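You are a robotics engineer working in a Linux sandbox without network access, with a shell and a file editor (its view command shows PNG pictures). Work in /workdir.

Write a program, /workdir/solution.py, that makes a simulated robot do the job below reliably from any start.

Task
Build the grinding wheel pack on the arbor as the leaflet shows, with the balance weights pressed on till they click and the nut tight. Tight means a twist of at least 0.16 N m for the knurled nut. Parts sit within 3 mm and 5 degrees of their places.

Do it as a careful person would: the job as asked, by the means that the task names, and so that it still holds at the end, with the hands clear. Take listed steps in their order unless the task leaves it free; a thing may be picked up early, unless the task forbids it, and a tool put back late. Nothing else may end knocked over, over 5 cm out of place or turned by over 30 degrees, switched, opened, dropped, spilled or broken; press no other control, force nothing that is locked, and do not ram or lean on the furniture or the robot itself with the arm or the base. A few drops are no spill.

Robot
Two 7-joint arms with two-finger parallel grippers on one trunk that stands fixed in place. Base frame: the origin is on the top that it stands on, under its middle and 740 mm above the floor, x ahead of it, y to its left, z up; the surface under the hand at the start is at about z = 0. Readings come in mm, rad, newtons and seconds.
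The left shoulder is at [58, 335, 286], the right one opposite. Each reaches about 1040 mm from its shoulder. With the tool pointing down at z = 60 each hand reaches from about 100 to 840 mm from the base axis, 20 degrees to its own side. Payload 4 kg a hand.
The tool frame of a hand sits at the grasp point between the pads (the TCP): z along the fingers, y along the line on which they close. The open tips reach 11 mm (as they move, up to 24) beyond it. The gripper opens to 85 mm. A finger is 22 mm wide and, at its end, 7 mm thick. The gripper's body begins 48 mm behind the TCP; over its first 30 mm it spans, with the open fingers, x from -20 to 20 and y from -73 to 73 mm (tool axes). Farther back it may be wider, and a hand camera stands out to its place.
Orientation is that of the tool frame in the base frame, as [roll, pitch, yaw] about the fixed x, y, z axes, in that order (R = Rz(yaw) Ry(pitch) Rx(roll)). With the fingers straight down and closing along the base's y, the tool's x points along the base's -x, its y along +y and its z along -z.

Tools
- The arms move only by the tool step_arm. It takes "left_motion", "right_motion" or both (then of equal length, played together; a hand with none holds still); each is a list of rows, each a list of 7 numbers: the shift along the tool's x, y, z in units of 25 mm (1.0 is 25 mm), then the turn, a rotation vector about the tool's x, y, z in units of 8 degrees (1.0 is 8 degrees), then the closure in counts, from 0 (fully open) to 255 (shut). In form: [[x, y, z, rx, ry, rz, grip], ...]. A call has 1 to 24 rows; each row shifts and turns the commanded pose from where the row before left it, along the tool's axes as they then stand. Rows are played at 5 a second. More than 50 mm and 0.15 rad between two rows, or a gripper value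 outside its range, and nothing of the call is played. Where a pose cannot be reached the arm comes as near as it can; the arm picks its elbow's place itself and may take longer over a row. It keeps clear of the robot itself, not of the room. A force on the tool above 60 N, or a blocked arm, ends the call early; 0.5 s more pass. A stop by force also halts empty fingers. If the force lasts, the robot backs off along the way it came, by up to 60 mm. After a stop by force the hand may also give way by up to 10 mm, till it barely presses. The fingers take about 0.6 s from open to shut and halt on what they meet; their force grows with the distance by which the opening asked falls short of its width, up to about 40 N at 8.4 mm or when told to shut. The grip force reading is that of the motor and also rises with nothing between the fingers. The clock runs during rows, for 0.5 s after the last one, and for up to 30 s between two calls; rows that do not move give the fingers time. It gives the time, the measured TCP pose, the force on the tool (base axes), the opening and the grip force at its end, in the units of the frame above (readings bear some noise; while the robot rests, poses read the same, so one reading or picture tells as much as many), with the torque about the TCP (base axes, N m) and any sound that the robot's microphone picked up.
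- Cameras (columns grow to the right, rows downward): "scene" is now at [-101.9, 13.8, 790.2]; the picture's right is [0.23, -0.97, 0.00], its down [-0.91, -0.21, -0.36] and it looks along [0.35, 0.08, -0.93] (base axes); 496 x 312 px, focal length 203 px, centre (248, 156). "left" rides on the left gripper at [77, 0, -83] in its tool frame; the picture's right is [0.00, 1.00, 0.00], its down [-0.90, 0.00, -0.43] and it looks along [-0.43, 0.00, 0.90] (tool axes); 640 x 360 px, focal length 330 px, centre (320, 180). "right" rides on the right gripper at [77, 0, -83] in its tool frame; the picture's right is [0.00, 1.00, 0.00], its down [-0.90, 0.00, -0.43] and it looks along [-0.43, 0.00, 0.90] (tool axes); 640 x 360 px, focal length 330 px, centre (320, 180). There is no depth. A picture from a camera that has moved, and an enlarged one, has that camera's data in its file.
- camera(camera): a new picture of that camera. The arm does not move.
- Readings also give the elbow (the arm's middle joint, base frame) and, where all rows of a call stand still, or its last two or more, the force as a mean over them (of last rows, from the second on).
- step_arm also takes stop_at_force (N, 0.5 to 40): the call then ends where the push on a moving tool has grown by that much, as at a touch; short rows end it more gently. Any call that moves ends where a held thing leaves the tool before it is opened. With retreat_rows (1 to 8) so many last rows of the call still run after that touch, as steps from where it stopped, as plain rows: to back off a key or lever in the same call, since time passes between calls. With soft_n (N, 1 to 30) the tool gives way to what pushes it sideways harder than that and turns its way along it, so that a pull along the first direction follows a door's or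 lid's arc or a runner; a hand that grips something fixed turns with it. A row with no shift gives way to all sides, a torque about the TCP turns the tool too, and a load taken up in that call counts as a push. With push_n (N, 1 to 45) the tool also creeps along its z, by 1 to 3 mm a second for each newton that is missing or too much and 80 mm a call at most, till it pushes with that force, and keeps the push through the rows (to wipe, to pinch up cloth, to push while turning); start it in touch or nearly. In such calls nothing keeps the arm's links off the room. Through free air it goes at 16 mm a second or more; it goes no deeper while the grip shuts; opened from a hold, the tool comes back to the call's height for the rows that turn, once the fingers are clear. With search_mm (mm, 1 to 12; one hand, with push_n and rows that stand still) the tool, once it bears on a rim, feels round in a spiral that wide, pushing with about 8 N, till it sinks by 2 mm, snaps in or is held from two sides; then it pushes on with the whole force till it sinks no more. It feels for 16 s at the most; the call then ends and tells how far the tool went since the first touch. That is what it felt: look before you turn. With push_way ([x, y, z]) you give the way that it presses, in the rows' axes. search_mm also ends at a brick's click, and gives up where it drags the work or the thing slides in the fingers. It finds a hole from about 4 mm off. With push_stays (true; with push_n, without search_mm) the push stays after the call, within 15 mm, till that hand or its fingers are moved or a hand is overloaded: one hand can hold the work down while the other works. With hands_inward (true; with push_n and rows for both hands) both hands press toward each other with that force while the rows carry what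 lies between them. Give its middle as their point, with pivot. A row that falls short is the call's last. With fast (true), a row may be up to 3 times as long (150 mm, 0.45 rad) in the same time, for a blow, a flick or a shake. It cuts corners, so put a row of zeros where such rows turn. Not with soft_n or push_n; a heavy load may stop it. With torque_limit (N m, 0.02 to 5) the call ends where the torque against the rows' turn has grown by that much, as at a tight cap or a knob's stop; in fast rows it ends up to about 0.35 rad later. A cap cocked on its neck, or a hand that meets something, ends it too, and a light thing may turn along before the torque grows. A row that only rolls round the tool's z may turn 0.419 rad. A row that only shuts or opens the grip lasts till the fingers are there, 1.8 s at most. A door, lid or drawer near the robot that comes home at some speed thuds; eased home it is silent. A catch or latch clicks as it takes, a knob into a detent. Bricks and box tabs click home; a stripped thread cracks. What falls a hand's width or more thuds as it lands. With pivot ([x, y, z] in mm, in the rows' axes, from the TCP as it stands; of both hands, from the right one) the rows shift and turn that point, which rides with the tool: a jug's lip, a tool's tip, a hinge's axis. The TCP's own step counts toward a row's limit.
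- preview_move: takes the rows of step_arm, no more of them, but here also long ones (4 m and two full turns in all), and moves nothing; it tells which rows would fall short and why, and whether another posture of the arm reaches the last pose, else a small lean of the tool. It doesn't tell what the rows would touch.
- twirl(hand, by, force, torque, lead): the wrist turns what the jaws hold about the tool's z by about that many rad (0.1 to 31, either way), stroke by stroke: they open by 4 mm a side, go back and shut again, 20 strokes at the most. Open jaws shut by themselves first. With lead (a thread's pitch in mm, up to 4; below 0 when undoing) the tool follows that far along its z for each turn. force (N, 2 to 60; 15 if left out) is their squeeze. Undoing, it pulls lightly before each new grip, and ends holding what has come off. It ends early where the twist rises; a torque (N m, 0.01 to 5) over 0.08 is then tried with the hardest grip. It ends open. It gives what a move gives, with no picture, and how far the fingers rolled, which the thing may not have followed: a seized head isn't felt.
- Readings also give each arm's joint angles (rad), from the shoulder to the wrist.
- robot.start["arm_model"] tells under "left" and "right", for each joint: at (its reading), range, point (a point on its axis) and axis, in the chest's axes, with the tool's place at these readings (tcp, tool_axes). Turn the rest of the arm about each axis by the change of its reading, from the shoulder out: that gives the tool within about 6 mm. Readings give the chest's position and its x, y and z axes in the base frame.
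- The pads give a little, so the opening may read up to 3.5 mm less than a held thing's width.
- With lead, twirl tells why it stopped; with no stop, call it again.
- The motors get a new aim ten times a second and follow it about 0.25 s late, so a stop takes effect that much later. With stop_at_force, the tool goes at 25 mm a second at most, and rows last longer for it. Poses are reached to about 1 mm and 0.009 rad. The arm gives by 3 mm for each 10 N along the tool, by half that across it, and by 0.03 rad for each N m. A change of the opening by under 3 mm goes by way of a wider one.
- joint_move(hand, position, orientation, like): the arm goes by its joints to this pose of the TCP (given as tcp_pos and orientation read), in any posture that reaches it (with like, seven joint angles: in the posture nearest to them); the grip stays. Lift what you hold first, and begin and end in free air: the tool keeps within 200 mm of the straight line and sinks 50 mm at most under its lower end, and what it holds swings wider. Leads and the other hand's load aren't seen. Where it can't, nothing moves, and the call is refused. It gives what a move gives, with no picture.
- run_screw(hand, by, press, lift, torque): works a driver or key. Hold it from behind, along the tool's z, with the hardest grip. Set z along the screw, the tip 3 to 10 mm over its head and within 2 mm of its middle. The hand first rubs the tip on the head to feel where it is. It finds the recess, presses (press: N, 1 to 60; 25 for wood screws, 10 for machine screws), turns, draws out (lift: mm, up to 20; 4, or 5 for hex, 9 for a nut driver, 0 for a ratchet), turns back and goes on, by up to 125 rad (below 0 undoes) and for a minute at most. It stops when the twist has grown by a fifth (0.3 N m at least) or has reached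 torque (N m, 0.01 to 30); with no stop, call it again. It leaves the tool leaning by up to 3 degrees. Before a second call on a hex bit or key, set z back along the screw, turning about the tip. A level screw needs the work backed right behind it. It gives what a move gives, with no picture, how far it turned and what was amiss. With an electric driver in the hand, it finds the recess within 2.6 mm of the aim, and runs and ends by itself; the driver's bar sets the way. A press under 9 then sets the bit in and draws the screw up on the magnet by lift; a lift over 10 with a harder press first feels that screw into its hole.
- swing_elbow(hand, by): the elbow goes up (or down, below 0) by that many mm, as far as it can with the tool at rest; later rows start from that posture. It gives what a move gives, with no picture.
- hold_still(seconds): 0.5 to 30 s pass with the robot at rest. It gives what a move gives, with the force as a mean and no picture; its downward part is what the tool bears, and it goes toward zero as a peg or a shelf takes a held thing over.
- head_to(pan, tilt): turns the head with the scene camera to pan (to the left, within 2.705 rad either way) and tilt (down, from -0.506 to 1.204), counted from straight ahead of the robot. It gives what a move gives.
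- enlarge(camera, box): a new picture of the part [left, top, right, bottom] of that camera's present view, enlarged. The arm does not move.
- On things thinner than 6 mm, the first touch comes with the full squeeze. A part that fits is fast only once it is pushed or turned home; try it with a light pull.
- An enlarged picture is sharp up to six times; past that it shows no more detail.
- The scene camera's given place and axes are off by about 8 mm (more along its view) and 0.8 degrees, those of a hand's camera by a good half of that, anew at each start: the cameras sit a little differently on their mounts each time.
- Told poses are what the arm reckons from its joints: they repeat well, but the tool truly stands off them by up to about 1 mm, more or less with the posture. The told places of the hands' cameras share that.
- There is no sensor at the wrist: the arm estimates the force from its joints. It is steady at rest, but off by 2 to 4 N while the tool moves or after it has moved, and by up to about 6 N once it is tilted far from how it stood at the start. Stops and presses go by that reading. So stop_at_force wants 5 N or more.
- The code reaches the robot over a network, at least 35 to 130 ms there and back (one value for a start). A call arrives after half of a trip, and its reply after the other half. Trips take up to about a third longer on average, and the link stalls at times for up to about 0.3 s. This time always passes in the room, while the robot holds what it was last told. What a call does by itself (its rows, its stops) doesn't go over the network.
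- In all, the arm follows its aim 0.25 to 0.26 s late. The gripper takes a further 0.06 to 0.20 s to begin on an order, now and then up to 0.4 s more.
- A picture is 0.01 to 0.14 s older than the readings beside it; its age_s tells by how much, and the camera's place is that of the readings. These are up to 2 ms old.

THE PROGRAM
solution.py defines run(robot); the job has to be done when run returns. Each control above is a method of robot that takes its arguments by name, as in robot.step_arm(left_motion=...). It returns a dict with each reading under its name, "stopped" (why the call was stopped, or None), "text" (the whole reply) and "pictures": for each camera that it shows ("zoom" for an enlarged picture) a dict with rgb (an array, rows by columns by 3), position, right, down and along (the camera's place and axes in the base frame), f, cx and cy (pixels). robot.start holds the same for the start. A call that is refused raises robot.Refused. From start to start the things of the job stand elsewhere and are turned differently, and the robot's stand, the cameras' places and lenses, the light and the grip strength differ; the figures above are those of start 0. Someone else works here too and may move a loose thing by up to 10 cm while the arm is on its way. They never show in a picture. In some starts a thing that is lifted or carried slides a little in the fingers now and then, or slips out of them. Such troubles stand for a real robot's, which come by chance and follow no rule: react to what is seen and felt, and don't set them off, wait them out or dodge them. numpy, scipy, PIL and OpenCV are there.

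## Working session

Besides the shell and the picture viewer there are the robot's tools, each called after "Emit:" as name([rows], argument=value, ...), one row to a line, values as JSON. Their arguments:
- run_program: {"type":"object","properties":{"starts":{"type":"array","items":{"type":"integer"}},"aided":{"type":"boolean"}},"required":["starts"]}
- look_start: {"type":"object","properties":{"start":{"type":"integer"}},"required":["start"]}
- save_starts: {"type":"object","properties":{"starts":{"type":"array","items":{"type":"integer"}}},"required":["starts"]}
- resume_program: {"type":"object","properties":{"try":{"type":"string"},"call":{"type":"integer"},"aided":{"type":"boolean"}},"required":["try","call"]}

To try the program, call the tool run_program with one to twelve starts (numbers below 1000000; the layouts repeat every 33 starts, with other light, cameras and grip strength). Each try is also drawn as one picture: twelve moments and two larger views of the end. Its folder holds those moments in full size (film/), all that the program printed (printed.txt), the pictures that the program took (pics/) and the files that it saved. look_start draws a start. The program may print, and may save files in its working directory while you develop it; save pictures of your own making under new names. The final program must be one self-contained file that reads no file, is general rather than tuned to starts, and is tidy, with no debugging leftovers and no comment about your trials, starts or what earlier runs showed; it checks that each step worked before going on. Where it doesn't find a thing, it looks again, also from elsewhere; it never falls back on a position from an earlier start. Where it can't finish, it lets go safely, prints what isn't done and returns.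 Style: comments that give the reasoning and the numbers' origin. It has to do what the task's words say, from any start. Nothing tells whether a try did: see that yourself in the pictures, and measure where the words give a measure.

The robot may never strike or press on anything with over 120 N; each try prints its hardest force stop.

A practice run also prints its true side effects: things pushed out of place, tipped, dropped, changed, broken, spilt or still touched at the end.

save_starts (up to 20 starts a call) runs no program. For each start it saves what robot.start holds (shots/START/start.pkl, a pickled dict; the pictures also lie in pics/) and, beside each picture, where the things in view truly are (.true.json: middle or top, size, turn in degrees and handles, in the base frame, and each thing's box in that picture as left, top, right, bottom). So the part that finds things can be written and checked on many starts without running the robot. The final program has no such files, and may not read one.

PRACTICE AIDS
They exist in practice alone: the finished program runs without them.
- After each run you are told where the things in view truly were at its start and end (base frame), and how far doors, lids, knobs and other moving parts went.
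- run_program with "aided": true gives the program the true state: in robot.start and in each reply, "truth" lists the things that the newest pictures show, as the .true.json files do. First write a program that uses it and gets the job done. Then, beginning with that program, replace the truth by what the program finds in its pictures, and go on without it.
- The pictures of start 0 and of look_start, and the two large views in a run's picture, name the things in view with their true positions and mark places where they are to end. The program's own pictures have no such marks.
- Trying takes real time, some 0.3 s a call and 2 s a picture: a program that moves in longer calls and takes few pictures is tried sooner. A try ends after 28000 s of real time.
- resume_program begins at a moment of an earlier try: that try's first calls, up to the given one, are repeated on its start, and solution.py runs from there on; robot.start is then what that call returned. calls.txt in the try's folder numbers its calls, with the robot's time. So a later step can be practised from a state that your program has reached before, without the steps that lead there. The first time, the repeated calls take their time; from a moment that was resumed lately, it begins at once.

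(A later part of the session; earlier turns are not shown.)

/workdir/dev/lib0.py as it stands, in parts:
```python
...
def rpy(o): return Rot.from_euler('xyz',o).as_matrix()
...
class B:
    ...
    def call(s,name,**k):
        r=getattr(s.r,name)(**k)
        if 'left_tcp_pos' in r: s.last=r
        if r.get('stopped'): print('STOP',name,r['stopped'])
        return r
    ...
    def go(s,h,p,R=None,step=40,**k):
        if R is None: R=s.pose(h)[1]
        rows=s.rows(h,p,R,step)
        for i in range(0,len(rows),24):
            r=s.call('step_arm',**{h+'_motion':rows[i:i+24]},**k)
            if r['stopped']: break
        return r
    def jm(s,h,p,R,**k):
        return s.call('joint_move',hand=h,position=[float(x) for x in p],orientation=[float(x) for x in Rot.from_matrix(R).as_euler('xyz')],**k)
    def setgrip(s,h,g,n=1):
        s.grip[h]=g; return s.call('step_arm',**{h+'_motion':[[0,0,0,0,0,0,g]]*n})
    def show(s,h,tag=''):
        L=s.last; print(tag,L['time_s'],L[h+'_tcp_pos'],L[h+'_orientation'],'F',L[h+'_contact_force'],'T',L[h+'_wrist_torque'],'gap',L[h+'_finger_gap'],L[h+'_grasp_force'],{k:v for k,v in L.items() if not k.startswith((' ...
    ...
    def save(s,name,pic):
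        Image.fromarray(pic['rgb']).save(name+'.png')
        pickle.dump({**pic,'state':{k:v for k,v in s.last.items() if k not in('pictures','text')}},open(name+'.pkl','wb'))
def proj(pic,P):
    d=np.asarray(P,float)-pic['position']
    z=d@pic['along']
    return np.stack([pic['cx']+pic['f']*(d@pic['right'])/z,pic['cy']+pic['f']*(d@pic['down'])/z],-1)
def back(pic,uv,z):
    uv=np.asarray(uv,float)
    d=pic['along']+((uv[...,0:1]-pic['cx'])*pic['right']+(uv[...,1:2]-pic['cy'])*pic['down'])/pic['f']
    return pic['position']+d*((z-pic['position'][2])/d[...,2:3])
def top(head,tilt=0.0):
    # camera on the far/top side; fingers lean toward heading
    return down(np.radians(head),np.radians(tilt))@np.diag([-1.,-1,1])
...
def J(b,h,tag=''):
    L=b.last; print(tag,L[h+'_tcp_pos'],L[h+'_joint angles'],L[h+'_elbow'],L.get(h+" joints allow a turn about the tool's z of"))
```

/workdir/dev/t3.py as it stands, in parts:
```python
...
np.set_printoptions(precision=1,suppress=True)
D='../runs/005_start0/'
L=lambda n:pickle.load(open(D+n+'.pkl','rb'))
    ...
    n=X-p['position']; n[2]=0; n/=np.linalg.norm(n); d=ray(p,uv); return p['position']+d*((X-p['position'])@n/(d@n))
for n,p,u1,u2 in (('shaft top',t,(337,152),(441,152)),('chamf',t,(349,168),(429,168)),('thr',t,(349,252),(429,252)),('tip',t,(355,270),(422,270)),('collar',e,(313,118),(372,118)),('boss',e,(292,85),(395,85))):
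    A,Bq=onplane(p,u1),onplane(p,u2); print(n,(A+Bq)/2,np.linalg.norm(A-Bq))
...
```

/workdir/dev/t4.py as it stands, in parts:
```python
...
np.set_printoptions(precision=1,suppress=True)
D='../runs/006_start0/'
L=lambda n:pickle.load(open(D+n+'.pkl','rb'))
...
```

```bash
cd /workdir/dev; cat > vis0.py <<'E'
from lib0 import *
from scipy.optimize import least_squares
from scipy.ndimage import map_coordinates, gaussian_filter1d
def L(d,n): return pickle.load(open(f'/workdir/runs/{d}/{n}.pkl','rb'))
def sample(img,uv):
    uv=(uv-0.5).astype(np.float32); sh=uv.shape[:-1]
    uv=uv.reshape(-1,sh[-1],2)
    return cv2.remap(img,uv[...,0],uv[...,1],cv2.INTER_CUBIC,borderMode=cv2.BORDER_REPLICATE).reshape(*sh,-1)
def ortho(pic,c,z,half,res):
    g=np.arange(-half,half+res/2,res); X,Y=np.meshgrid(c[0]+g,c[1]+g)
    return sample(pic['rgb'].astype(np.float32),proj(pic,np.stack([X,Y,X*0+z],-1))),g
def circ(c,r,n=120):
    a=np.linspace(0,2*np.pi,n,endpoint=False); return np.array(c)+r*np.stack([np.cos(a),np.sin(a),a*0],-1)
def edges(pic,P,w):
    uv=proj(pic,P); t=np.roll(uv,-1,0)-np.roll(uv,1,0); t/=np.linalg.norm(t,axis=1)[:,None]; n=np.stack([t[:,1],-t[:,0]],1)
    s=np.arange(-w,w+.01,.25); pr=sample(pic['rgb'].astype(np.float32),uv[:,None]+s[None,:,None]*n[:,None])
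    g=np.linalg.norm(gaussian_filter1d(pr,4,axis=1,order=1),axis=2); k=g.argmax(1)
    e=uv+n*s[k][:,None]; H,W=pic['rgb'].shape[:2]
    ok=(k>0)&(k<len(s)-1)&(e[:,0]>3)&(e[:,0]<W-3)&(e[:,1]>3)&(e[:,1]<H-3)&(g.max(1)>1)
    return e[ok]
def corrected(pic,x):
    A=np.stack([pic['right'],pic['down'],pic['along']],1); 
    u,_,v=np.linalg.svd(A); A=u@v
    B=A@Rot.from_rotvec(x[3:6]).as_matrix()
    return {**pic,'position':pic['position']+A@x[:3],'right':B[:,0],'down':B[:,1],'along':B[:,2]}
def coarse(pic,c,z,radii,half,res=0.4):
    im,g=ortho(pic,c,z,half+max(radii)+2,res); im=cv2.GaussianBlur(im,(0,0),1.2)
    gx=cv2.Sobel(im,-1,1,0)/8; gy=cv2.Sobel(im,-1,0,1)/8
    a=(gx*gx-gy*gy).sum(2); b=2*(gx*gy).sum(2); m=(gx*gx+gy*gy).sum(2)+9
    n=int(max(radii)/res)+2; X,Y=np.meshgrid(*[np.arange(-n,n+1)*res]*2); r=np.hypot(X,Y); th=np.arctan2(Y,X)
    K=sum((k:=np.exp(-.5*((r-R)/res)**2))/k.sum() for R in radii)/len(radii)
    S=cv2.filter2D(a/m,-1,K*np.cos(2*th))+cv2.filter2D(b/m,-1,K*np.sin(2*th))
    i,j=np.unravel_index(S.argmax(),S.shape); return np.array([c[0]+g[j],c[1]+g[i],z]),S.max()
E
cat > t5.py <<'E'
from vis0 import *
import glob,os
np.set_printoptions(precision=2,suppress=True)
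obs=[]
for k,(pre,c) in enumerate((('g',[227,-240]),('p',[374,-151]))):
  for i in range(12):
    if not os.path.exists(f'/workdir/runs/006_start0/{pre}{i}.pkl'): continue
    p=L('006_start0',f'{pre}{i}'); C,s=coarse(p,c,13,[20.3,28.5],10)
    if s<.4: continue
    e=edges(p,circ(C,20.3),6)
    def f(x): return np.linalg.norm(back(p,e,x[2])[:,:2]-x[:2],axis=1)-20.3
    r=least_squares(f,C,loss='soft_l1',f_scale=.05)
    print(pre,i,C,round(s,2),len(e),r.x,np.median(abs(r.fun)).round(3))
    obs.append((k,p,e[abs(r.fun)<.2]))
def f(x):
    out=[]
    for k,p,e in obs:
        q=corrected(p,x[:6]); out.append(np.linalg.norm(back(q,e,x[8+3*k])[:,:2]-x[6+3*k:8+3*k],axis=1)-x[12])
    return np.concatenate(out)
r=least_squares(f,[0]*6+[227,-240,13,374,-151,13,20.3],loss='soft_l1',f_scale=.2); x=r.x
print(x[:3],np.degrees(x[3:6]),x[6:],np.std(r.fun))
for k,p,e in obs:
    q=corrected(p,x[:6]); rr=least_squares(lambda y:np.linalg.norm(back(q,e,y[2])[:,:2]-y[:2],axis=1)-x[12],x[6+3*k:9+3*k]); print(k,rr.x-x[6+3*k:9+3*k])
np.save('cal0r.npy',x[:6])
E
python3 t5.py
```

```text
g 0 [ 225.7 -238.9   13. ] 0.64 120 [ 224.08 -238.72   16.39] 0.019
g 1 [ 224.9 -238.9   13. ] 0.75 120 [ 223.98 -238.9    15.67] 0.016
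g 2 [ 229.3 -238.5   13. ] 0.77 120 [ 229.51 -237.71   15.64] 0.019
g 3 [ 229.3 -238.9   13. ] 0.7 120 [ 229.45 -237.6    16.32] 0.014
g 4 [ 228.5 -242.9   13. ] 0.66 120 [ 230.37 -242.94   16.72] 0.017
g 5 [ 230.1 -242.9   13. ] 0.78 120 [ 230.77 -243.02   15.78] 0.018
g 6 [ 224.9 -242.9   13. ] 0.77 120 [ 225.18 -243.53   15.6 ] 0.018
g 7 [ 224.9 -242.1   13. ] 0.67 120 [ 225.18 -243.66   16.57] 0.018
g 8 [ 225.3 -240.9   13. ] 0.51 120 [ 225.55 -241.45   18.29] 0.016
g 9 [ 227.3 -243.3   13. ] 0.69 120 [ 227.4  -243.26   16.88] 0.014
g 10 [ 227.3 -242.9   13. ] 0.69 120 [ 227.48 -242.9    16.87] 0.01
g 11 [ 227.3 -243.3   13. ] 0.69 120 [ 227.39 -243.2    16.95] 0.017
p 1 [ 375.5 -149.1   13. ] 0.85 120 [ 373.76 -149.81   14.94] 0.027
p 2 [ 380.3 -149.5   13. ] 0.5 59 [ 379.02 -148.94   15.53] 0.014
p 6 [ 375.9 -153.5   13. ] 0.77 120 [ 374.9  -154.44   14.73] 0.022
p 9 [ 378.7 -153.1   13. ] 0.81 120 [ 376.94 -154.47   16.81] 0.018
[-2.04  1.38  4.91] [-0.2  -0.   -0.05] [ 227.33 -240.72   15.27  374.4  -153.17   15.63   20.03] 0.15928715746370173
0 [-0.16 -0.02 -0.26]
0 [-0.19 -0.25  0.15]
0 [ 0.08 -0.12  0.1 ]
0 [0.04 0.16 0.07]
0 [ 0.09 -0.14  0.44]
0 [ 0.29 -0.18  0.27]
0 [-0.03  0.35  0.07]
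0 [-0.03 -0.01  0.14]
0 [0.26 0.19 0.09]
0 [ 0.01 -0.13  0.18]
0 [0.08 0.25 0.17]
0 [-0.05 -0.02  0.19]
1 [ 0.15  0.04 -0.23]
1 [ 0.53 -0.04 -0.96]
1 [ 0.26  0.55 -0.48]
1 [ 0.48  0.08 -0.68]
```

```bash
cd /workdir/dev; python3 -c "
from vis0 import *
p=L('006_start0','fin0'); im=p['rgb'].astype(float); im=(255*(im/255)**.6).astype(np.uint8)
a=np.hstack([im[140:360,0:140],im[140:360,500:640]])
Image.fromarray(cv2.resize(a,None,fx=4,fy=4,interpolation=cv2.INTER_CUBIC)).save('../pics/m.png')
print(p['f'],p['cx'],p['cy'])
for s in range(4):
  st=pickle.load(open(f'../shots/{s}/start.pkl','rb'))
  for h in ('left','right'):
    q=st['pictures'][h]; R=rpy(st[h+'_orientation']); print((R.T@(q['position']-st[h+'_tcp_pos'])).round(2),(R.T@q['along']).round(4),(R.T@q['right']).round(4),st[h+'_finger_gap'])
"
```

```text
554.9 320.0 57.2
[ 76.67  -0.21 -84.25] [-4.303e-01  6.000e-04  9.027e-01] [-5.e-04  1.e+00 -9.e-04] 85.2
[ 76.1   -0.35 -83.8 ] [-4.303e-01  2.000e-04  9.027e-01] [-4.e-04  1.e+00 -4.e-04] 85.2
[ 77.2   0.6 -84. ] [-0.431  -0.0017  0.9023] [-8.0e-04  1.0e+00  1.5e-03] 85.2
[ 77.8    0.51 -83.9 ] [-4.312e-01 -7.000e-04  9.023e-01] [7.e-04 1.e+00 1.e-03] 85.2
[ 76.8    0.58 -84.5 ] [-4.296e-01 -2.000e-04  9.030e-01] [1.2e-03 1.0e+00 8.0e-04] 85.2
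[ 76.7   0.8 -84.3] [-4.298e-01  8.000e-04  9.030e-01] [ 1.1e-03  1.0e+00 -4.0e-04] 85.2
[ 76.53  -0.49 -84.15] [-0.4279  0.001   0.9039] [ 0.     1.    -0.001] 85.1
[ 76.73  -0.9  -84.35] [-4.279e-01  2.000e-04  9.039e-01] [-2.e-04  1.e+00 -4.e-04] 85.1
```

View /workdir/pics/m.png

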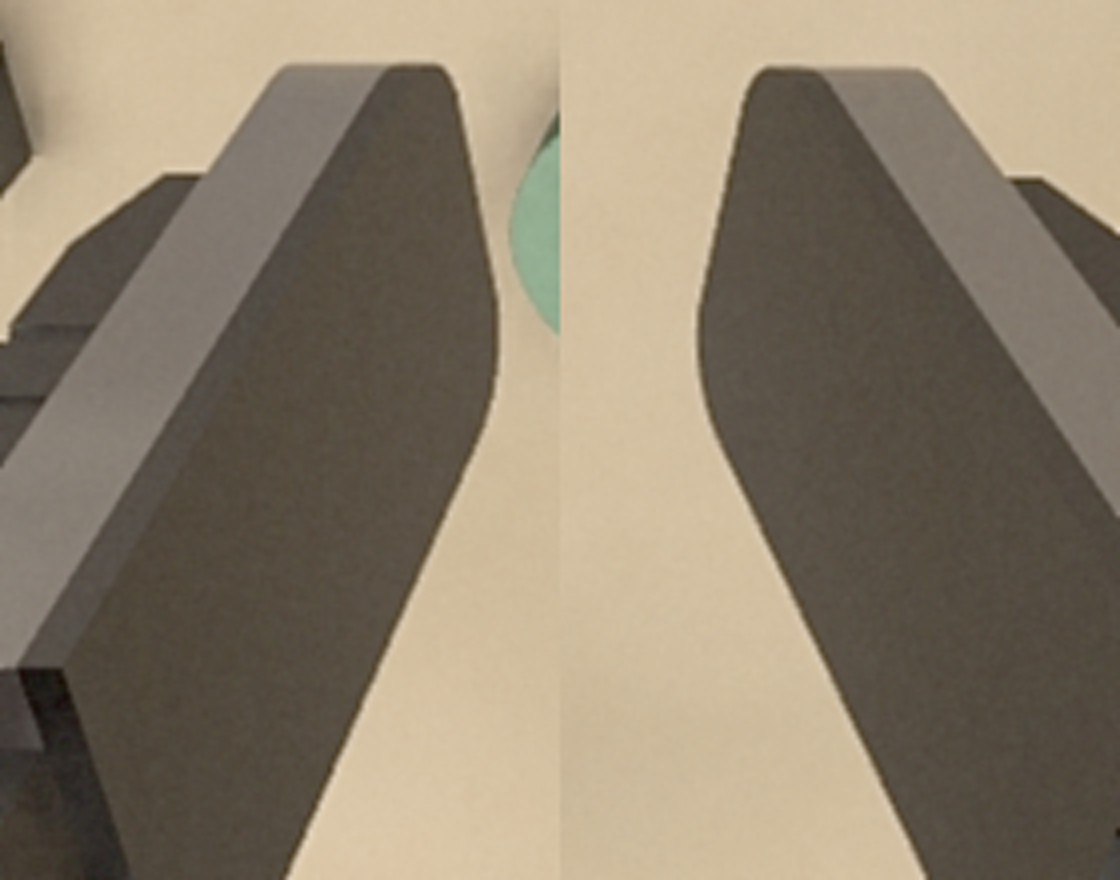

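```bash
cd /workdir/dev; python3 -c "
from vis0 import *
np.set_printoptions(precision=2,suppress=True)
def rel(q,st,h):
    R=rpy(st[h+'_orientation']); A=np.stack([q['right'],q['down'],q['along']],1); N=np.stack([CR,CD,CA],1)
    return (R.T@(q['position']-st[h+'_tcp_pos'])), 1000*Rot.from_matrix(N.T@R.T@A).as_rotvec()
for n in ['g%d'%i for i in range(12)]+['fin0','fin220']:
    q=L('006_start0',n); print(n,*rel(q,q['state'],'right'))
X=[]
for s in range(33):
  st=pickle.load(open(f'../shots/{s}/start.pkl','rb'))
  for h in ('left','right'):
    X.append(np.concatenate(rel(st['pictures'][h],st,h)))
X=np.array(X); print(X.mean(0),X.std(0))
"
```

```text
g0 [ 76.1   -0.05 -83.6 ] [ 0.    0.24 -0.07]
g1 [ 76.11  -0.57 -83.9 ] [-0.18 -0.84  0.5 ]
g2 [ 76.67   0.73 -83.75] [-0.3   0.67  0.84]
g3 [ 76.33   0.82 -83.85] [0.61 1.37 0.86]
g4 [ 77.56   0.49 -84.31] [-0.07  0.75  0.46]
g5 [ 77.96   0.19 -84.01] [0.69 0.06 1.36]
g6 [ 77.27  -1.03 -83.65] [-0.84  0.68 -0.25]
g7 [ 77.23  -0.68 -84.1 ] [-1.07 -0.6  -0.25]
g8 [ 77.7   -0.54 -83.56] [-0.61 -0.16  0.23]
g9 [ 78.01  -0.12 -83.15] [ 0.03 -1.28  0.75]
g10 [ 77.8   -0.35 -83.04] [-0.02 -0.36  0.84]
g11 [ 78.12   0.   -83.06] [-0.4  -0.21  0.49]
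fin0 [ 77.94   0.2  -83.69] [-0.66  0.25  0.18]
fin220 [ 77.94   0.2  -83.69] [-0.66  0.25  0.18]
[ 76.94  -0.   -84.    -0.28  -0.1   -0.06] [0.67 0.57 0.64 0.97 1.18 0.96]
```

```bash
cd /workdir/dev; cat >> vis0.py <<'E'
NOM=np.stack([CR,CD,CA],1); NOMP=np.array([77,0,-84.])
def fromtcp(q,h,st=None):
    st=st or q['state']; R=rpy(st[h+'_orientation']); A=R@NOM
    return {**q,'position':np.array(st[h+'_tcp_pos'])+R@NOMP,'right':A[:,0],'down':A[:,1],'along':A[:,2]}
def intool(q): return {**q,'position':NOMP,'right':CR,'down':CD,'along':CA}
E
sed -e "s/p=L('006_start0',f'{pre}{i}');/p=fromtcp(L('006_start0',f'{pre}{i}'),'right');/" -e 's/    print(pre,i.*//' -e 's/20\.3/20.0/g' t5.py > t6.py; python3 t6.py
cat > t7.py <<'E'
from vis0 import *
np.set_printoptions(precision=2,suppress=True)
x=np.load('cal0r.npy'); p=corrected(intool(L('006_start0','fin0')),x); print(p['position'])
def pl(uv,ax,o):
    d=p['along']+((uv[0]-p['cx'])*p['right']+(uv[1]-p['cy'])*p['down'])/p['f']; return p['position']+d*((o-p['position'][ax])/d[ax])
for u,v in ((440,66),(460,100),(478,200),(495,300),(497,350),(488,415),(400,620),(290,875),(385,70),(300,230),(30,665),(62,668),(125,870)): print('L',u,v,pl((u/4,v/4+140),1,-42.6))
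for u,v in ((770,68),(748,100),(722,200),(702,310),(700,360),(712,425),(808,630),(925,875),(825,73)): print('R',u,v,pl((u/4-140+500,v/4+140),1,42.6))
for u,v in ((290,66),(200,178),(100,320),(2,466)): print('Lo',pl((u/4,v/4+140),0,11))
for u,v in ((920,70),(1010,178),(1118,325)): print('Ro',pl((u/4+360,v/4+140),0,11))
E
python3 t7.py
```

```text
[-1.32  0.82  4.16] [-0.16 -0.2   0.11] [ 226.44 -240.39   12.73  376.01 -151.87   12.57   20.32] 0.15166818336825172
0 [-0.24 -0.2   0.72]
0 [-0.1   0.2  -0.38]
0 [ 0.06 -0.19 -0.31]
0 [-0.07  0.22  0.47]
0 [0.16 0.04 0.22]
0 [-0.08 -0.3  -0.23]
0 [-0.05  0.22 -0.26]
0 [-0.13 -0.1   0.23]
0 [0.35 0.27 0.52]
0 [-0.03 -0.21 -0.26]
0 [ 0.13  0.08 -0.08]
0 [ 0.06  0.19 -0.26]
1 [ 0.31  0.26 -0.42]
1 [ 0.85 -0.18 -1.61]
1 [ 0.33 -0.02  0.02]
1 [ 0.01 -0.02 -0.11]
[ 74.47  -1.32 -80.6 ]
L 440 66 [ 10.46 -42.6    8.34]
L 460 100 [  7.39 -42.6    9.75]
L 478 200 [  1.32 -42.6    9.53]
L 495 300 [ -4.92 -42.6    9.19]
L 497 350 [ -7.46 -42.6    8.28]
L 488 415 [ -9.55 -42.6    5.82]
L 400 620 [ -9.76 -42.6   -6.9 ]
L 290 875 [ -9.93 -42.6  -19.6 ]
L 385 70 [ 14.2  -42.6    2.84]
L 300 230 [ 13.39 -42.6   -7.26]
L 30 665 [ 13.7  -42.6  -29.22]
L 62 668 [ 12.02 -42.6  -27.92]
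L 125 870 [  2.2  -42.6  -28.18]
R 770 68 [11.43 42.6   6.64]
R 748 100 [ 8.48 42.6   8.1 ]
R 722 200 [ 1.97 42.6   8.59]
R 702 310 [-4.85 42.6   8.25]
R 700 360 [-7.37 42.6   7.35]
R 712 425 [-9.23 42.6   4.71]
R 808 630 [-9.36 42.6  -7.85]
R 925 875 [ -9.32  42.6  -20.05]
R 825 73 [14.77 42.6   1.64]
Lo [ 11.   -49.51   7.6 ]
Lo [ 11.   -50.12  -0.85]
Lo [ 11.   -50.21  -9.99]
Lo [ 11.   -50.1  -17.92]
Ro [11.   50.01  7.06]
Ro [11.   50.49 -1.03]
Ro [ 11.    50.46 -10.41]
```

```bash
cd /workdir/dev; cat > t8.py <<'E'
from vis0 import *
np.set_printoptions(precision=2,suppress=True,linewidth=150)
def outline(gap,T,a=10.8,rho=6.,th=7.5):
    P=[];N=[]
    for s in (-1,1):
        y=s*gap/2
        for x in np.linspace(-a+rho,a-rho,10): P.append((x,y,T)); N.append((1,0,0))
        for z in np.linspace(T-rho-1,T-28,20): P.append((-a,y,z)); N.append((0,0,1))
        for t in np.linspace(.2,1.4,5): P.append((-a+rho-rho*np.sin(t),y,T-rho+rho*np.cos(t))); N.append((np.cos(t),0,np.sin(t)))
        t=np.radians(55)
        for d in np.linspace(1,th-1,10): P.append((a-rho+rho*np.sin(t),y+s*d,T-rho+rho*np.cos(t))); N.append((0,1,0))
        for z in np.linspace(T-rho-1,T-11,5): P.append((a,y+s*th,z)); N.append((0,0,1))
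    return np.array(P),np.array(N,float)
def find(pic,P,T,w):
    uv=proj(pic,P); t=proj(pic,P+.01*T)-uv; t/=np.linalg.norm(t,axis=1)[:,None]; n=np.stack([t[:,1],-t[:,0]],1)
    s=np.arange(-w,w+.01,.25); pr=sample(pic['rgb'].astype(np.float32),uv[:,None]+s[None,:,None]*n[:,None])
    g=np.linalg.norm(gaussian_filter1d(pr,4,axis=1,order=1),axis=2); k=g.argmax(1)
    e=uv+n*s[k][:,None]; H,W=pic['rgb'].shape[:2]
    ok=(k>0)&(k<len(s)-1)&(e[:,1]<H-3)&(g.max(1)>1)
    return e,n,ok
def fit(pic,gap,T,x0=np.zeros(6),par=()):
    x=x0.copy(); P,Tn=outline(gap,T,*par); k=pic['f']/330
    for w in (16,8,4,2):
        e,n,ok=find(corrected(pic,x),P,Tn,w*k)
        f=lambda x:np.r_[((proj(corrected(pic,x),P)-e)*n).sum(1)[ok]/.3,x[:3]/2.5,x[3:]/.0045]
        r=least_squares(f,x,loss='cauchy',f_scale=w/2,x_scale=[1,1,1,.01,.01,.01]); x=r.x
    return x,r.fun[:-6]*.3,(e,n,ok)
if __name__=='__main__':
  X=[];O=[]
  for s in range(33):
    st=pickle.load(open(f'../shots/{s}/start.pkl','rb'))
    for h in ('left','right'):
        p=intool(st['pictures'][h]); x,res,o=fit(p,st[h+'_finger_gap'],11)
        good=(abs(res)<.5).sum()
        if s<3: print(s,h,x[:3],np.degrees(x[3:]),good,np.median(abs(res)).round(2))
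        if good>50: X.append(x); O.append((p,st[h+'_finger_gap'],o))
  X=np.array(X); print(len(X),X.mean(0)[:3],X.std(0)[:3],np.degrees(X.mean(0)[3:]),np.degrees(X.std(0)[3:]))
  def f(y):
    out=[]
    for i,(p,g,(e,n,ok)) in enumerate(O[:30]):
        x=y[5+6*i:11+6*i]; P,_=outline(g+y[4],*y[:4])
        out.append(np.r_[((proj(corrected(p,x),P)-e)*n).sum(1)[ok]/.3,x[:3]/2.5,x[3:]/.0045])
    return np.concatenate(out+[[y[4]/.1]])
  r=least_squares(f,np.r_[11,10.8,6,7.5,0,X[:30].ravel()],loss='soft_l1',x_scale='jac',max_nfev=20); print(r.x[:5],np.median(abs(r.fun))*.3)
  Y=r.x[5:].reshape(-1,6); print(Y.mean(0)[:3],Y.std(0)[:3],np.degrees(Y.mean(0)[3:]),np.degrees(Y.std(0)[3:]))
  par=r.x[1:4]; T=r.x[0]
  for n in ('f1','f5','f9','fin0'):
    p=L('006_start0',n); x,res,o=fit(intool(p),85.2,T,par=par); print(n,x[:3],np.degrees(x[3:]),np.median(abs(res)))
  for g in (80,125,160,220):
    p=L('006_start0',f'fin{g}'); gap=p['state']['right_finger_gap']; p=corrected(intool(p),x)
    y=np.array([gap,{80:18.5,125:21,160:22.5,220:24}[g]])
    for w in (10,4):
        e,n,ok=find(p,*outline(*y,*par),w); rr=least_squares(lambda y:((proj(p,outline(*y,*par)[0])-e)*n).sum(1)[ok],y,loss='cauchy'); y=rr.x
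    print(gap,y,np.median(abs(rr.fun)))
E
python3 t8.py
```

```text
0 left [-0.32 -0.62 -0.45] [-0.17 -0.03 -0.55] 72 0.16
0 right [-1.87  0.58  6.31] [-0.74 -0.03 -0.07] 64 0.17
1 left [4.66 9.38 0.82] [ 2.76 -0.69  5.13] 53 0.29
1 right [ 0.46  0.85 -1.06] [-0.12 -0.02 -0.27] 73 0.15
2 left [-0.3  -4.79  0.8 ] [-0.41 -0.13 -0.47] 76 0.14
2 right [2.03 0.27 2.25] [ 0.07 -0.88  3.38] 53 0.23
60 [ 0.8  -0.35  0.06] [2.48 3.64 5.07] [-0.28 -0.15  0.23] [1.64 0.72 1.09]
[10.25 10.94  5.32  7.23 -0.02] 0.11089762958106048
[ 0.79  0.03 -0.11] [1.87 3.13 5.03] [ 0.07 -0.1   0.42] [0.69 0.4  1.24]
f1 [-1.75  1.8   5.8 ] [-0.09 -0.1  -0.07] 0.028251502318006508
f5 [-2.04  1.6   5.85] [-0.18  0.   -0.11] 0.031170135916094133
f9 [-1.66  1.61  5.82] [-0.18 -0.15 -0.02] 0.19342329361665928
fin0 [-2.03  1.34  5.83] [-0.34 -0.01 -0.12] 0.1252497384130457
58.1 [58.2  18.67] 0.052673577151627404
43.2 [43.21 21.36] 0.05436429354929674
31.9 [32.23 22.7 ] 0.032628542667147736
11.3 [11.22 23.56] 0.0238210098025109
```

```bash
cd /workdir/dev; cat > t9.py <<'E'
from vis0 import *
import json
np.set_printoptions(precision=3,suppress=True,linewidth=150)
out={}
for s in range(33):
    st=pickle.load(open(f'../shots/{s}/start.pkl','rb')); p=st['pictures']['scene']
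    th=json.load(open(f'../shots/{s}/pics/000_scene.true.json'))['things']
    X,Y=np.meshgrid(np.arange(100,800,4.),np.arange(-450,300,4.))
    im=sample(p['rgb'].astype(np.float32),proj(p,np.stack([X,Y,X*0+10],-1))); g=np.log(np.clip(im[...,0],5,None))
    best=None
    for w,h in ((27,22),(22,27)):
        a=cv2.blur(g,(w,h)); b=cv2.blur(g,(w+8,h+8)); ring=(b*(w+8)*(h+8)-a*w*h)/((w+8)*(h+8)-w*h)
        S=ring-a; P=np.array([t['centre'] for t in th if t['name']!='leaflet']); c=P.mean(0)
        S[np.hypot(X-c[0],Y-c[1])>240]=-1
        i=np.unravel_index(S.argmax(),S.shape)
        if best is None or S[i]>best[0]: best=(S[i],X[i],Y[i],w)
    _,x,y,w=best; L=[t for t in th if t['name']=='leaflet'][0]
    d=np.linalg.norm(P[:,:2]-[x,y],axis=1).min()
    yaw=np.radians(L['yaw']); ey=np.array([-np.sin(yaw),np.cos(yaw)])
    print(s,round(best[0],2),x,y,w,'R %.0f L %.0f'%(np.hypot(x-60,y+333),np.hypot(x-60,y-333)),'near %.0f'%d,'leaf %.0f'%((L['centre'][:2]-np.array([x,y]))@ey), 'partleaf %.0f'%min(((L['centre'][:2]-q[:2])@ey for q in P)))
    out[s]=[x,y,0 if w==27 else 90]
json.dump(out,open('arbors.json','w'))
st=pickle.load(open(f'../shots/0/start.pkl','rb'))
for h in ('left','right'):
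    m=st['arm_model'][h]; R=np.eye(3); t=np.zeros(3)
    for a,pt,q in zip(m['axis'],m['point'],m['at']):
        print(R@a,R@pt+t); r=Rot.from_rotvec(-q*np.array(a)/np.linalg.norm(a)).as_matrix(); t=t+R@(pt-r@pt); R=R@r
    print(R@m['tcp']+t,(R@np.array(m['tool_axes']).T).ravel())
E
python3 t9.py
```

```text
0 0.71 252.0 -78.0 22 R 319 L 454 near 115 leaf 328 partleaf 199
1 0.56 600.0 26.0 27 R 648 L 621 near 100 leaf 308 partleaf 142
2 0.65 488.0 -14.0 27 R 534 L 551 near 102 leaf 293 partleaf 139
3 0.54 488.0 -22.0 27 R 529 L 556 near 125 leaf 287 partleaf 153
4 0.66 276.0 -90.0 22 R 325 L 475 near 109 leaf 260 partleaf 154
5 0.72 272.0 -274.0 22 R 220 L 643 near 122 leaf 301 partleaf 172
6 0.58 484.0 -6.0 27 R 535 L 543 near 111 leaf 285 partleaf 156
7 0.79 576.0 -2.0 27 R 613 L 615 near 110 leaf 293 partleaf 130
8 0.77 472.0 -38.0 27 R 507 L 554 near 85 leaf 296 partleaf 168
9 0.76 268.0 -126.0 22 R 293 L 504 near 96 leaf 307 partleaf 168
10 0.91 776.0 -150.0 27 R 739 L 864 near 48 leaf 467 partleaf 151
11 0.73 460.0 -26.0 27 R 504 L 537 near 101 leaf 317 partleaf 181
12 0.82 592.0 -26.0 27 R 614 L 642 near 119 leaf 321 partleaf 150
13 0.82 456.0 -38.0 27 R 494 L 543 near 68 leaf 329 partleaf 168
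14 0.8 220.0 -182.0 22 R 220 L 539 near 94 leaf 314 partleaf 184
15 0.84 588.0 -22.0 27 R 613 L 636 near 106 leaf 277 partleaf 158
16 0.77 744.0 -74.0 22 R 731 L 796 near 44 leaf 175 partleaf 169
17 0.78 468.0 -18.0 27 R 515 L 538 near 99 leaf 280 partleaf 113
18 0.88 796.0 58.0 27 R 833 L 786 near 49 leaf 252 partleaf 163
19 0.77 288.0 -90.0 22 R 333 L 481 near 113 leaf 281 partleaf 170
20 0.73 292.0 -178.0 22 R 279 L 561 near 102 leaf 267 partleaf 161
21 0.74 524.0 42.0 27 R 597 L 548 near 104 leaf 326 partleaf 188
22 0.68 284.0 -70.0 22 R 345 L 461 near 99 leaf 308 partleaf 191
23 0.76 588.0 -14.0 27 R 617 L 632 near 94 leaf 286 partleaf 178
24 0.72 588.0 -10.0 27 R 619 L 630 near 105 leaf 273 partleaf 168
25 0.69 240.0 -182.0 22 R 235 L 546 near 120 leaf 277 partleaf 109
26 0.73 468.0 -18.0 27 R 515 L 538 near 103 leaf 295 partleaf 164
27 0.71 472.0 -14.0 27 R 521 L 539 near 108 leaf 303 partleaf 161
28 0.81 564.0 2.0 27 R 605 L 603 near 104 leaf 251 partleaf 143
29 0.61 472.0 -26.0 27 R 514 L 546 near 89 leaf 303 partleaf 103
30 0.85 572.0 -22.0 27 R 599 L 623 near 91 leaf 241 partleaf 114
31 0.64 472.0 -14.0 27 R 521 L 539 near 89 leaf 311 partleaf 166
32 0.71 532.0 -302.0 27 R 473 L 791 near 160 leaf 40 partleaf 164
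[ 0.  0. -1.] [  60.   330.  -128.3]
[-0.  1.  0.] [ 60.05  335.376   0.   ]
[-0.  0.  1.] [ 59.984 341.705 210.396]
[-0.  1. -0.] [ 59.904 335.391 420.756]
[-0.  0.  1.] [ 59.898 329.011 629.2  ]
[-0.  1. -0.] [ 59.838 328.817 735.147]
[-0.  0.  1.] [ 59.823 328.684 902.648]
[  59.816  328.72  1044.648] [-1. -0. -0.  0. -1.  0. -0.  0.  1.]
[0. 0. 1.] [  60.  -330.  -128.3]
[0. 1. 0.] [  59.985 -335.404    0.   ]
[ 0.  0. -1.] [  59.999 -341.706  210.397]
[ 0.  1. -0.] [  59.915 -335.325  420.795]
[ 0.  0. -1.] [  59.854 -329.012  629.246]
[-0.  1.  0.] [  59.913 -328.807  735.256]
[ 0.  0. -1.] [  59.937 -328.617  902.656]
[  59.978 -328.625 1044.756] [-1.  0. -0. -0. -1. -0. -0. -0.  1.]
```

```bash
cd /workdir/dev; cat > t10.py <<'E'
from t8 import *
par=(10.94,5.32,7.23)
xr=np.array([-1.85,1.6,5.82,*np.radians([-.16,-.05,-.08])])
xl=fit(intool(L('005_start0','c')),85.2,10.25,par=par)[0]; print(xl)
def P(n,h): return corrected(fromtcp(L('005_start0',n),h),xl if h=='left' else xr)
def scan(p,C,rs,zs):
    im=cv2.GaussianBlur(p['rgb'].astype(np.float32),(0,0),.8); gx=cv2.Sobel(im,-1,1,0)/8; gy=cv2.Sobel(im,-1,0,1)/8
    S=np.zeros((len(zs),len(rs)))
    for i,z in enumerate(zs):
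        Q=np.stack([circ([C[0],C[1],z],r) for r in rs]); uv=proj(p,Q); t=np.roll(uv,-1,1)-np.roll(uv,1,1); t/=np.linalg.norm(t,axis=2)[...,None]
        g=np.linalg.norm(sample(gx,uv)*t[...,1:]-sample(gy,uv)*t[...,:1],axis=2); S[i]=(g/(g+3)).mean(1)
    from scipy.ndimage import maximum_filter
    pk=np.argwhere((S==maximum_filter(S,(9,5)))&(S>.2)); pk=sorted(pk,key=lambda k:-S[tuple(k)])[:10]
    print('   ',[(float(round(rs[j],2)),float(round(zs[i],1)),float(round(S[i,j],2))) for i,j in pk])
for n,h,c,z,r0,R in (('a_pink','right',(374,-151),13,20.3,30),('a_cream','right',(252,37),13,20.3,30),('b_blue','right',(126,-67),10,28.5,30),('c_sp','left',(300,132),9,17.5,19),('d_bf','left',(197,364),9,21.5,23),('a_w','right',(379,-24),14,2.6,7),('c_nut','left',(334,207),30,15.3,17)):
    p=P(n,h); C,s=coarse(p,c,z,[r0],5,res=.15); 
    for w in (4,2):
        e=edges(p,circ(C,r0),w); r=least_squares(lambda x:np.linalg.norm(back(p,e,z)[:,:2]-x[:2],axis=1)-x[2],[C[0],C[1],r0],loss='cauchy',f_scale=.05); C[:2]=r.x[:2]; r0=r.x[2]
    print(n,C,r0,round(s,2)); scan(p,C,np.arange(2,R,.05),np.arange(-1,z+2,.1))
p=P('a_arb','right'); C,s=coarse(p,(279,-78),132,[4.9],5,res=.15); print(C,s); scan(p,C,np.arange(3,27,.1),np.arange(8,136,.3))
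a,e,t=P('a_arb','right'),P('e_arb','left'),P('e_top','left')
def ray(p,uv):
    d=p['along']+((uv[0]-p['cx'])*p['right']+(uv[1]-p['cy'])*p['down'])/p['f']; return d/np.linalg.norm(d)
def onplane(p,uv):
    n=C-p['position']; n[2]=0; n/=np.linalg.norm(n); d=ray(p,uv); return p['position']+d*((C-p['position'])@n/(d@n))
for n,p,u1,u2 in (('shaft top',t,(337,152),(441,152)),('chamf',t,(349,168),(429,168)),('thr',t,(349,252),(429,252)),('tip',t,(355,270),(422,270))):
    A,Bq=onplane(p,u1),onplane(p,u2); print(n,(A+Bq)/2,np.linalg.norm(A-Bq))
Ce,s=coarse(e,C,42,[14],4,res=.2); print(Ce,s); scan(e,[Ce[0],C[1]],np.arange(6,27,.1),np.arange(8,50,.2))
print(back(a,[(143,19),(502,17),(153,296),(472,296)],14.5),back(a,[(118,330),(504,331)],12))
p=P('b_blue','right'); 
for uv in [(388,40),(207,240),(444,275)]:
    C,s=coarse(p,back(p,uv,18),18,[1.8],1,res=.05); print(C,s); scan(p,C,np.arange(1,3.5,.05),np.arange(8,19,.1))
E
python3 t10.py
```

```text
[-0.08 -0.2  -0.45  0.   -0.   -0.01]
a_pink [ 374.38 -152.64   13.  ] 20.11778981268719 0.92
    [(9.4, 13.0, 0.93), (20.1, 13.0, 0.93), (8.25, 12.0, 0.92), (29.05, 12.0, 0.87), (28.6, 12.9, 0.76), (6.2, 5.1, 0.6), (8.3, 0.5, 0.55), (7.3, 7.5, 0.55), (8.95, -1.0, 0.55), (6.95, 6.7, 0.54)]
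a_cream [252.53  35.74  13.  ] 20.03173121079114 0.37
    [(8.25, 12.1, 0.96), (9.05, 13.0, 0.88), (29.0, 12.4, 0.66), (28.55, 13.1, 0.64), (5.75, 5.6, 0.57), (20.05, 13.0, 0.52), (6.45, 7.1, 0.51), (7.6, 9.9, 0.5), (6.85, 7.9, 0.48), (4.35, 2.8, 0.44)]
b_blue [126.98 -68.26  10.  ] 28.732015186138007 0.75
    [(9.1, 9.7, 0.89), (8.3, 8.8, 0.87), (28.75, 10.1, 0.8), (29.2, 9.1, 0.79), (7.2, 3.5, 0.66), (6.75, 2.2, 0.58), (7.7, 4.8, 0.55), (7.5, 11.2, 0.55), (7.9, 1.7, 0.53), (8.15, 0.9, 0.5)]
c_sp [299.32 132.48   9.  ] 17.55467472260339 0.96
    [(9.1, 9.0, 0.94), (17.55, 9.0, 0.93), (8.3, 8.0, 0.81), (17.95, 8.2, 0.8), (6.65, 3.9, 0.66), (8.05, 1.3, 0.56), (5.7, 1.8, 0.54), (7.55, 2.4, 0.53), (7.85, 6.2, 0.52), (18.1, 0.5, 0.52)]
d_bf [196.23 364.88   9.  ] 21.61171024181076 0.9
    [(22.0, 8.1, 0.93), (9.05, 8.7, 0.9), (21.65, 9.1, 0.9), (8.3, 7.8, 0.88), (8.55, 7.0, 0.8), (7.4, 3.1, 0.69), (22.95, 5.4, 0.64), (22.95, 4.9, 0.64), (6.95, 1.4, 0.61), (6.55, 0.3, 0.59)]
a_w [378.75 -25.67  14.  ] 2.629849472127914 0.92
    [(2.7, 13.7, 0.89), (3.45, 14.9, 0.83), (5.65, 15.3, 0.8), (5.95, 14.4, 0.79), (3.8, 11.4, 0.61), (5.35, -0.4, 0.59), (5.6, -1.0, 0.59), (5.95, 1.4, 0.59), (6.6, 3.1, 0.54), (4.15, 10.7, 0.54)]
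c_nut [333.59 207.82  30.  ] 15.359248353753584 0.45
    [(6.35, 28.7, 0.89), (7.1, 29.8, 0.83), (15.8, 29.3, 0.72), (15.4, 29.9, 0.69), (2.65, 22.5, 0.64), (4.65, 31.6, 0.62), (2.15, 21.7, 0.58), (3.1, 23.2, 0.56), (5.15, 30.9, 0.55), (4.1, 31.9, 0.55)]
[280.   -80.75 132.  ] 0.9384345
    [(5.0, 131.9, 0.93), (13.5, 41.0, 0.81), (13.5, 43.4, 0.8), (26.0, 25.7, 0.77), (6.7, 125.3, 0.76), (6.0, 129.8, 0.75), (6.1, 128.0, 0.75), (14.1, 34.7, 0.75), (8.1, 116.6, 0.74), (8.1, 44.6, 0.73)]
shaft top [279.69 -80.75 114.75] 15.917016667939848
chamf [279.71 -80.75 117.06] 12.183223726644863
thr [279.77 -80.75 128.86] 11.874492516549754
tip [279.71 -80.75 131.31] 9.891196663961754
[279.6  -77.95  42.  ] 0.64225245
    [(14.1, 40.6, 0.78), (6.5, 36.4, 0.7), (9.5, 37.8, 0.69), (7.8, 37.0, 0.69), (6.0, 14.8, 0.68), (6.0, 32.8, 0.68), (25.6, 27.8, 0.67), (6.6, 32.8, 0.67), (25.3, 28.2, 0.67), (10.3, 29.8, 0.65)]
[[ 246.13 -124.87   14.5 ]
 [ 245.77  -37.07   14.5 ]
 [ 313.68 -124.98   14.5 ]
 [ 313.68  -37.22   14.5 ]] [[ 323.78 -135.45   12.  ]
 [ 324.06  -26.56   12.  ]]
[104.26 -64.99  18.  ] 0.9716741
    [(1.75, 17.9, 0.97), (2.55, 17.0, 0.86), (2.35, 16.2, 0.86), (1.0, 11.0, 0.7), (2.7, 10.5, 0.68), (3.3, 12.8, 0.67), (2.5, 9.5, 0.65), (2.0, 8.0, 0.62), (1.4, 13.1, 0.58), (1.05, 14.9, 0.56)]
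[135.32 -89.62  18.  ] 0.9400822
    [(1.75, 18.0, 0.93), (2.55, 17.2, 0.84), (2.35, 16.4, 0.84), (3.45, 12.9, 0.65), (1.0, 11.4, 0.64), (2.05, 8.2, 0.63), (1.55, 13.8, 0.58), (1.3, 16.0, 0.56), (1.1, 15.4, 0.56), (2.65, 10.7, 0.55)]
[141.13 -50.42  18.  ] 0.907171
    [(1.7, 18.0, 0.91), (2.4, 16.7, 0.85), (2.55, 17.3, 0.83), (1.0, 13.4, 0.71), (2.6, 10.2, 0.68), (3.0, 9.1, 0.59), (2.1, 8.8, 0.59), (1.0, 16.0, 0.53), (3.45, 12.1, 0.5), (1.0, 10.5, 0.46)]
```

```bash
cd /workdir/dev; cat > e4.py <<'E'
def run(robot):
    b=B(robot); h='right'
    b.jm(h,[480,-190,120],top(20,0)); J(b,h); b.show(h,'jm')
    for i in range(2): b.call('hold_still',seconds=.5); b.show(h,'hold')
    for d in (.3,.3,.3,-.3,-.3,1,-1,10,-10):
        b.call('step_arm',right_motion=[[d/25,0,0,0,0,0,0]]); b.show(h,d)
    b.call('hold_still',seconds=1); b.show(h,'hold')
    for i in range(3): b.go(h,[380,-140,60],top(0,0)); b.show(h,'go')
    b.setgrip(h,125,2)
    b.go(h,[380,-240,28],top(0,0)); b.go(h,[380,-240,28],top(0,0)); b.show(h,'go')
    for z in (24,23,22,21,20,19):
        b.go(h,[380,-240,z],top(0,0)); b.call('hold_still',seconds=.5); b.show(h,z)
    b.go(h,[380,-240,40],top(0,0));b.go(h,[440,-260,40],top(0,35)); b.go(h,[440,-260,30],top(0,35)); J(b,h)
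    for z in (25,24,23,22,21,20,19):
        b.go(h,[440,-260,z],top(0,35)); b.call('hold_still',seconds=.5); b.show(h,z)
    b.go(h,[440,-260,40],top(0,35))
    r=b.go(h,[440,-260,10],top(0,35),stop_at_force=6); b.show(h,'touch'); print(r['text'][:300])
    b.call('hold_still',seconds=.5); b.show(h,'hold')
    b.call('step_arm',right_motion=[[0,0,0,0,0,0,125]]*2); b.show(h,'zero')
    b.go(h,[440,-260,140],top(0,35)); b.show(h,'up')
E
cat lib0.py e4.py > ../solution.py
```

```text
(no output)
```

Emit:
run_program(starts=[6])

```text
start 6: the program ran to its end; ended at 61 s after 53 calls; force stops 0; side effects: none; picture: runs/007_start6/film.png
truly, at the start (base frame, mm): back flange middle [273.0, -64.0, 5.0], turned -171.0 degrees; abrasive wheel middle [371.0, -81.0, 7.0], turned 107.0 degrees; spacer ring middle [260.0, 10.0, 5.0], turned 134.0 degrees; abrasive wheel middle [393.0, 93.0, 7.0], turned 72.0 degrees; spacer ring middle [594.0, 48.0, 5.0], turned 84.0 degrees; abrasive wheel middle [136.0, -2.0, 7.0], turned 84.0 degrees; balance flange middle [582.0, -134.0, 9.0], turned 173.0 degrees; balance weight middle [663.0, -79.0, 7.0], turned -124.0 degrees; balance weight middle [503.0, -115.0, 7.0], turned 6.0 degrees; balance weight middle [721.0, 94.0, 7.0], turned -95.0 degrees; knurled nut middle [280.0, 92.0, 15.0], turned -72.0 degrees; leaflet middle [424.0, 273.0, 133.0], turned 9.0 degrees
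truly, at the end (base frame, mm): back flange middle [273.0, -64.0, 5.0], turned -171.0 degrees; abrasive wheel middle [371.0, -81.0, 7.0], turned 107.0 degrees; spacer ring middle [260.0, 10.0, 5.0], turned 134.0 degrees; abrasive wheel middle [393.0, 93.0, 7.0], turned 72.0 degrees; spacer ring middle [594.0, 48.0, 5.0], turned 84.0 degrees; abrasive wheel middle [136.0, -2.0, 7.0], turned 84.0 degrees; balance flange middle [582.0, -134.0, 9.0], turned 173.0 degrees; balance weight middle [663.0, -79.0, 7.0], turned -124.0 degrees; balance weight middle [503.0, -115.0, 7.0], turned 6.0 degrees; balance weight middle [721.0, 94.0, 7.0], turned -95.0 degrees; knurled nut middle [280.0, 92.0, 15.0], turned -72.0 degrees; leaflet middle [424.0, 273.0, 133.0], turned 9.0 degrees
 0.005] F [-1.5, -0.4, 0.1] T [0.14, -0.26, -0.16] gap 85.3 0.0 {}
go 24.6 [380.3, -239.8, 27.4] [3.137, -0.007, -0.002] F [-0.1, 0.8, 0.8] T [-0.24, -0.04, -0.02] gap 44.1 0.1 {}
24 26.6 [380.2, -239.7, 24.5] [3.14, 0.0, -0.002] F [-0.6, 1.7, 1.1] T [-0.47, -0.19, -0.01] gap 44.1 0.1 {}
23 28.6 [380.4, -240.0, 23.0] [-3.135, -0.001, 0.0] F [-0.7, 1.1, 0.0] T [-0.17, -0.28, -0.14] gap 44.1 0.1 {}
22 30.6 [380.3, -240.1, 22.3] [3.14, 0.002, 0.0] F [-0.5, 0.7, 0.0] T [-0.12, -0.14, 0.03] gap 44.1 0.0 {}
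21 32.5 [379.7, -240.1, 21.4] [-3.141, 0.002, -0.002] F [-0.3, 2.6, 3.3] T [-0.19, -0.09, -0.06] gap 44.1 0.3 {}
20 34.5 [379.7, -240.0, 21.4] [-3.141, 0.002, -0.002] F [-1.2, 1.3, 6.5] T [-0.08, -0.08, -0.05] gap 44.1 0.2 {}
19 36.9 [379.7, -240.4, 21.4] [-3.142, -0.002, 0.005] F [-2.3, -0.1, 15.0] T [-0.16, 0.14, -0.08] gap 44.1 2.1 {}
 [429.2, -255.4, 39.1] [-0.386, 1.002, -1.079, 2.529, -1.052, -1.115, 0.85] [382.0, -469.9, 517.0] [4.189, -2.269]
25 43.5 [429.1, -255.3, 39.1] [3.138, -0.494, -0.002] F [0.4, -0.1, 0.3] T [-0.11, 0.02, -0.16] gap 42.8 0.1 {}
24 45.5 [429.1, -255.3, 39.1] [3.138, -0.494, -0.002] F [0.3, 0.0, 0.7] T [-0.07, 0.0, -0.14] gap 42.8 0.0 {}
23 47.4 [429.1, -255.3, 39.1] [3.138, -0.494, -0.002] F [0.1, 0.0, 0.4] T [-0.03, 0.02, -0.15] gap 42.8 0.0 {}
22 49.4 [429.1, -255.3, 39.1] [3.138, -0.494, -0.002] F [0.3, -0.1, 0.8] T [-0.11, 0.08, -0.14] gap 42.8 0.0 {}
21 51.3 [429.1, -255.3, 39.1] [3.138, -0.494, -0.002] F [0.2, 0.0, 1.0] T [-0.1, 0.04, -0.21] gap 42.8 0.0 {}
20 53.3 [429.1, -255.3, 39.1] [3.138, -0.494, -0.002] F [0.4, 0.1, 1.1] T [-0.09, 0.09, -0.23] gap 42.8 0.0 {}
19 55.2 [429.1, -255.3, 39.1] [3.138, -0.494, -0.002] F [0.3, 0.3, 1.2] T [-0.09, 0.03, -0.26] gap 42.8 0.1 {}
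touch 57.8 [432.0, -255.2, 36.4] [3.136, -0.501, 0.002] F [-0.1, -0.2, 0.5] T [-0.06, -0.01, -0.11] gap 42.8 0.0 {}
time_s: 57.8
left_tcp_pos: [348.2, 142.9, 402.1]
left_orientation: [3.141, 0.0, -3.14]
left_contact_force: [-0.6, -1.0, 0.5]
left_wrist_torque: [0.22, -0.14, 0.0]
left_finger_gap: 85.3
left_grasp_force: 0.2
left_joint angles: [0.208, 0.087, -0.405, 1.471, 0.035, 1.59, 2.529]
left_elbow: [93.9, 329.1
hold 59.0 [432.1, -255.3, 36.6] [3.136, -0.501, 0.002] F [-0.1, -0.1, 0.6] T [-0.16, 0.06, -0.14] gap 42.8 0.0 {}
zero 60.0 [432.1, -255.3, 36.6] [3.136, -0.501, 0.002] F [-0.4, 0.0, 0.4] T [-0.16, -0.03, -0.11] gap 42.8 0.1 {}
up 61.2 [439.1, -260.9, 140.1] [-3.14, -0.614, -0.007] F [-0.2, -0.7, -2.1] T [-0.04, -0.24, -0.06] gap 42.8 0.1 {}
```

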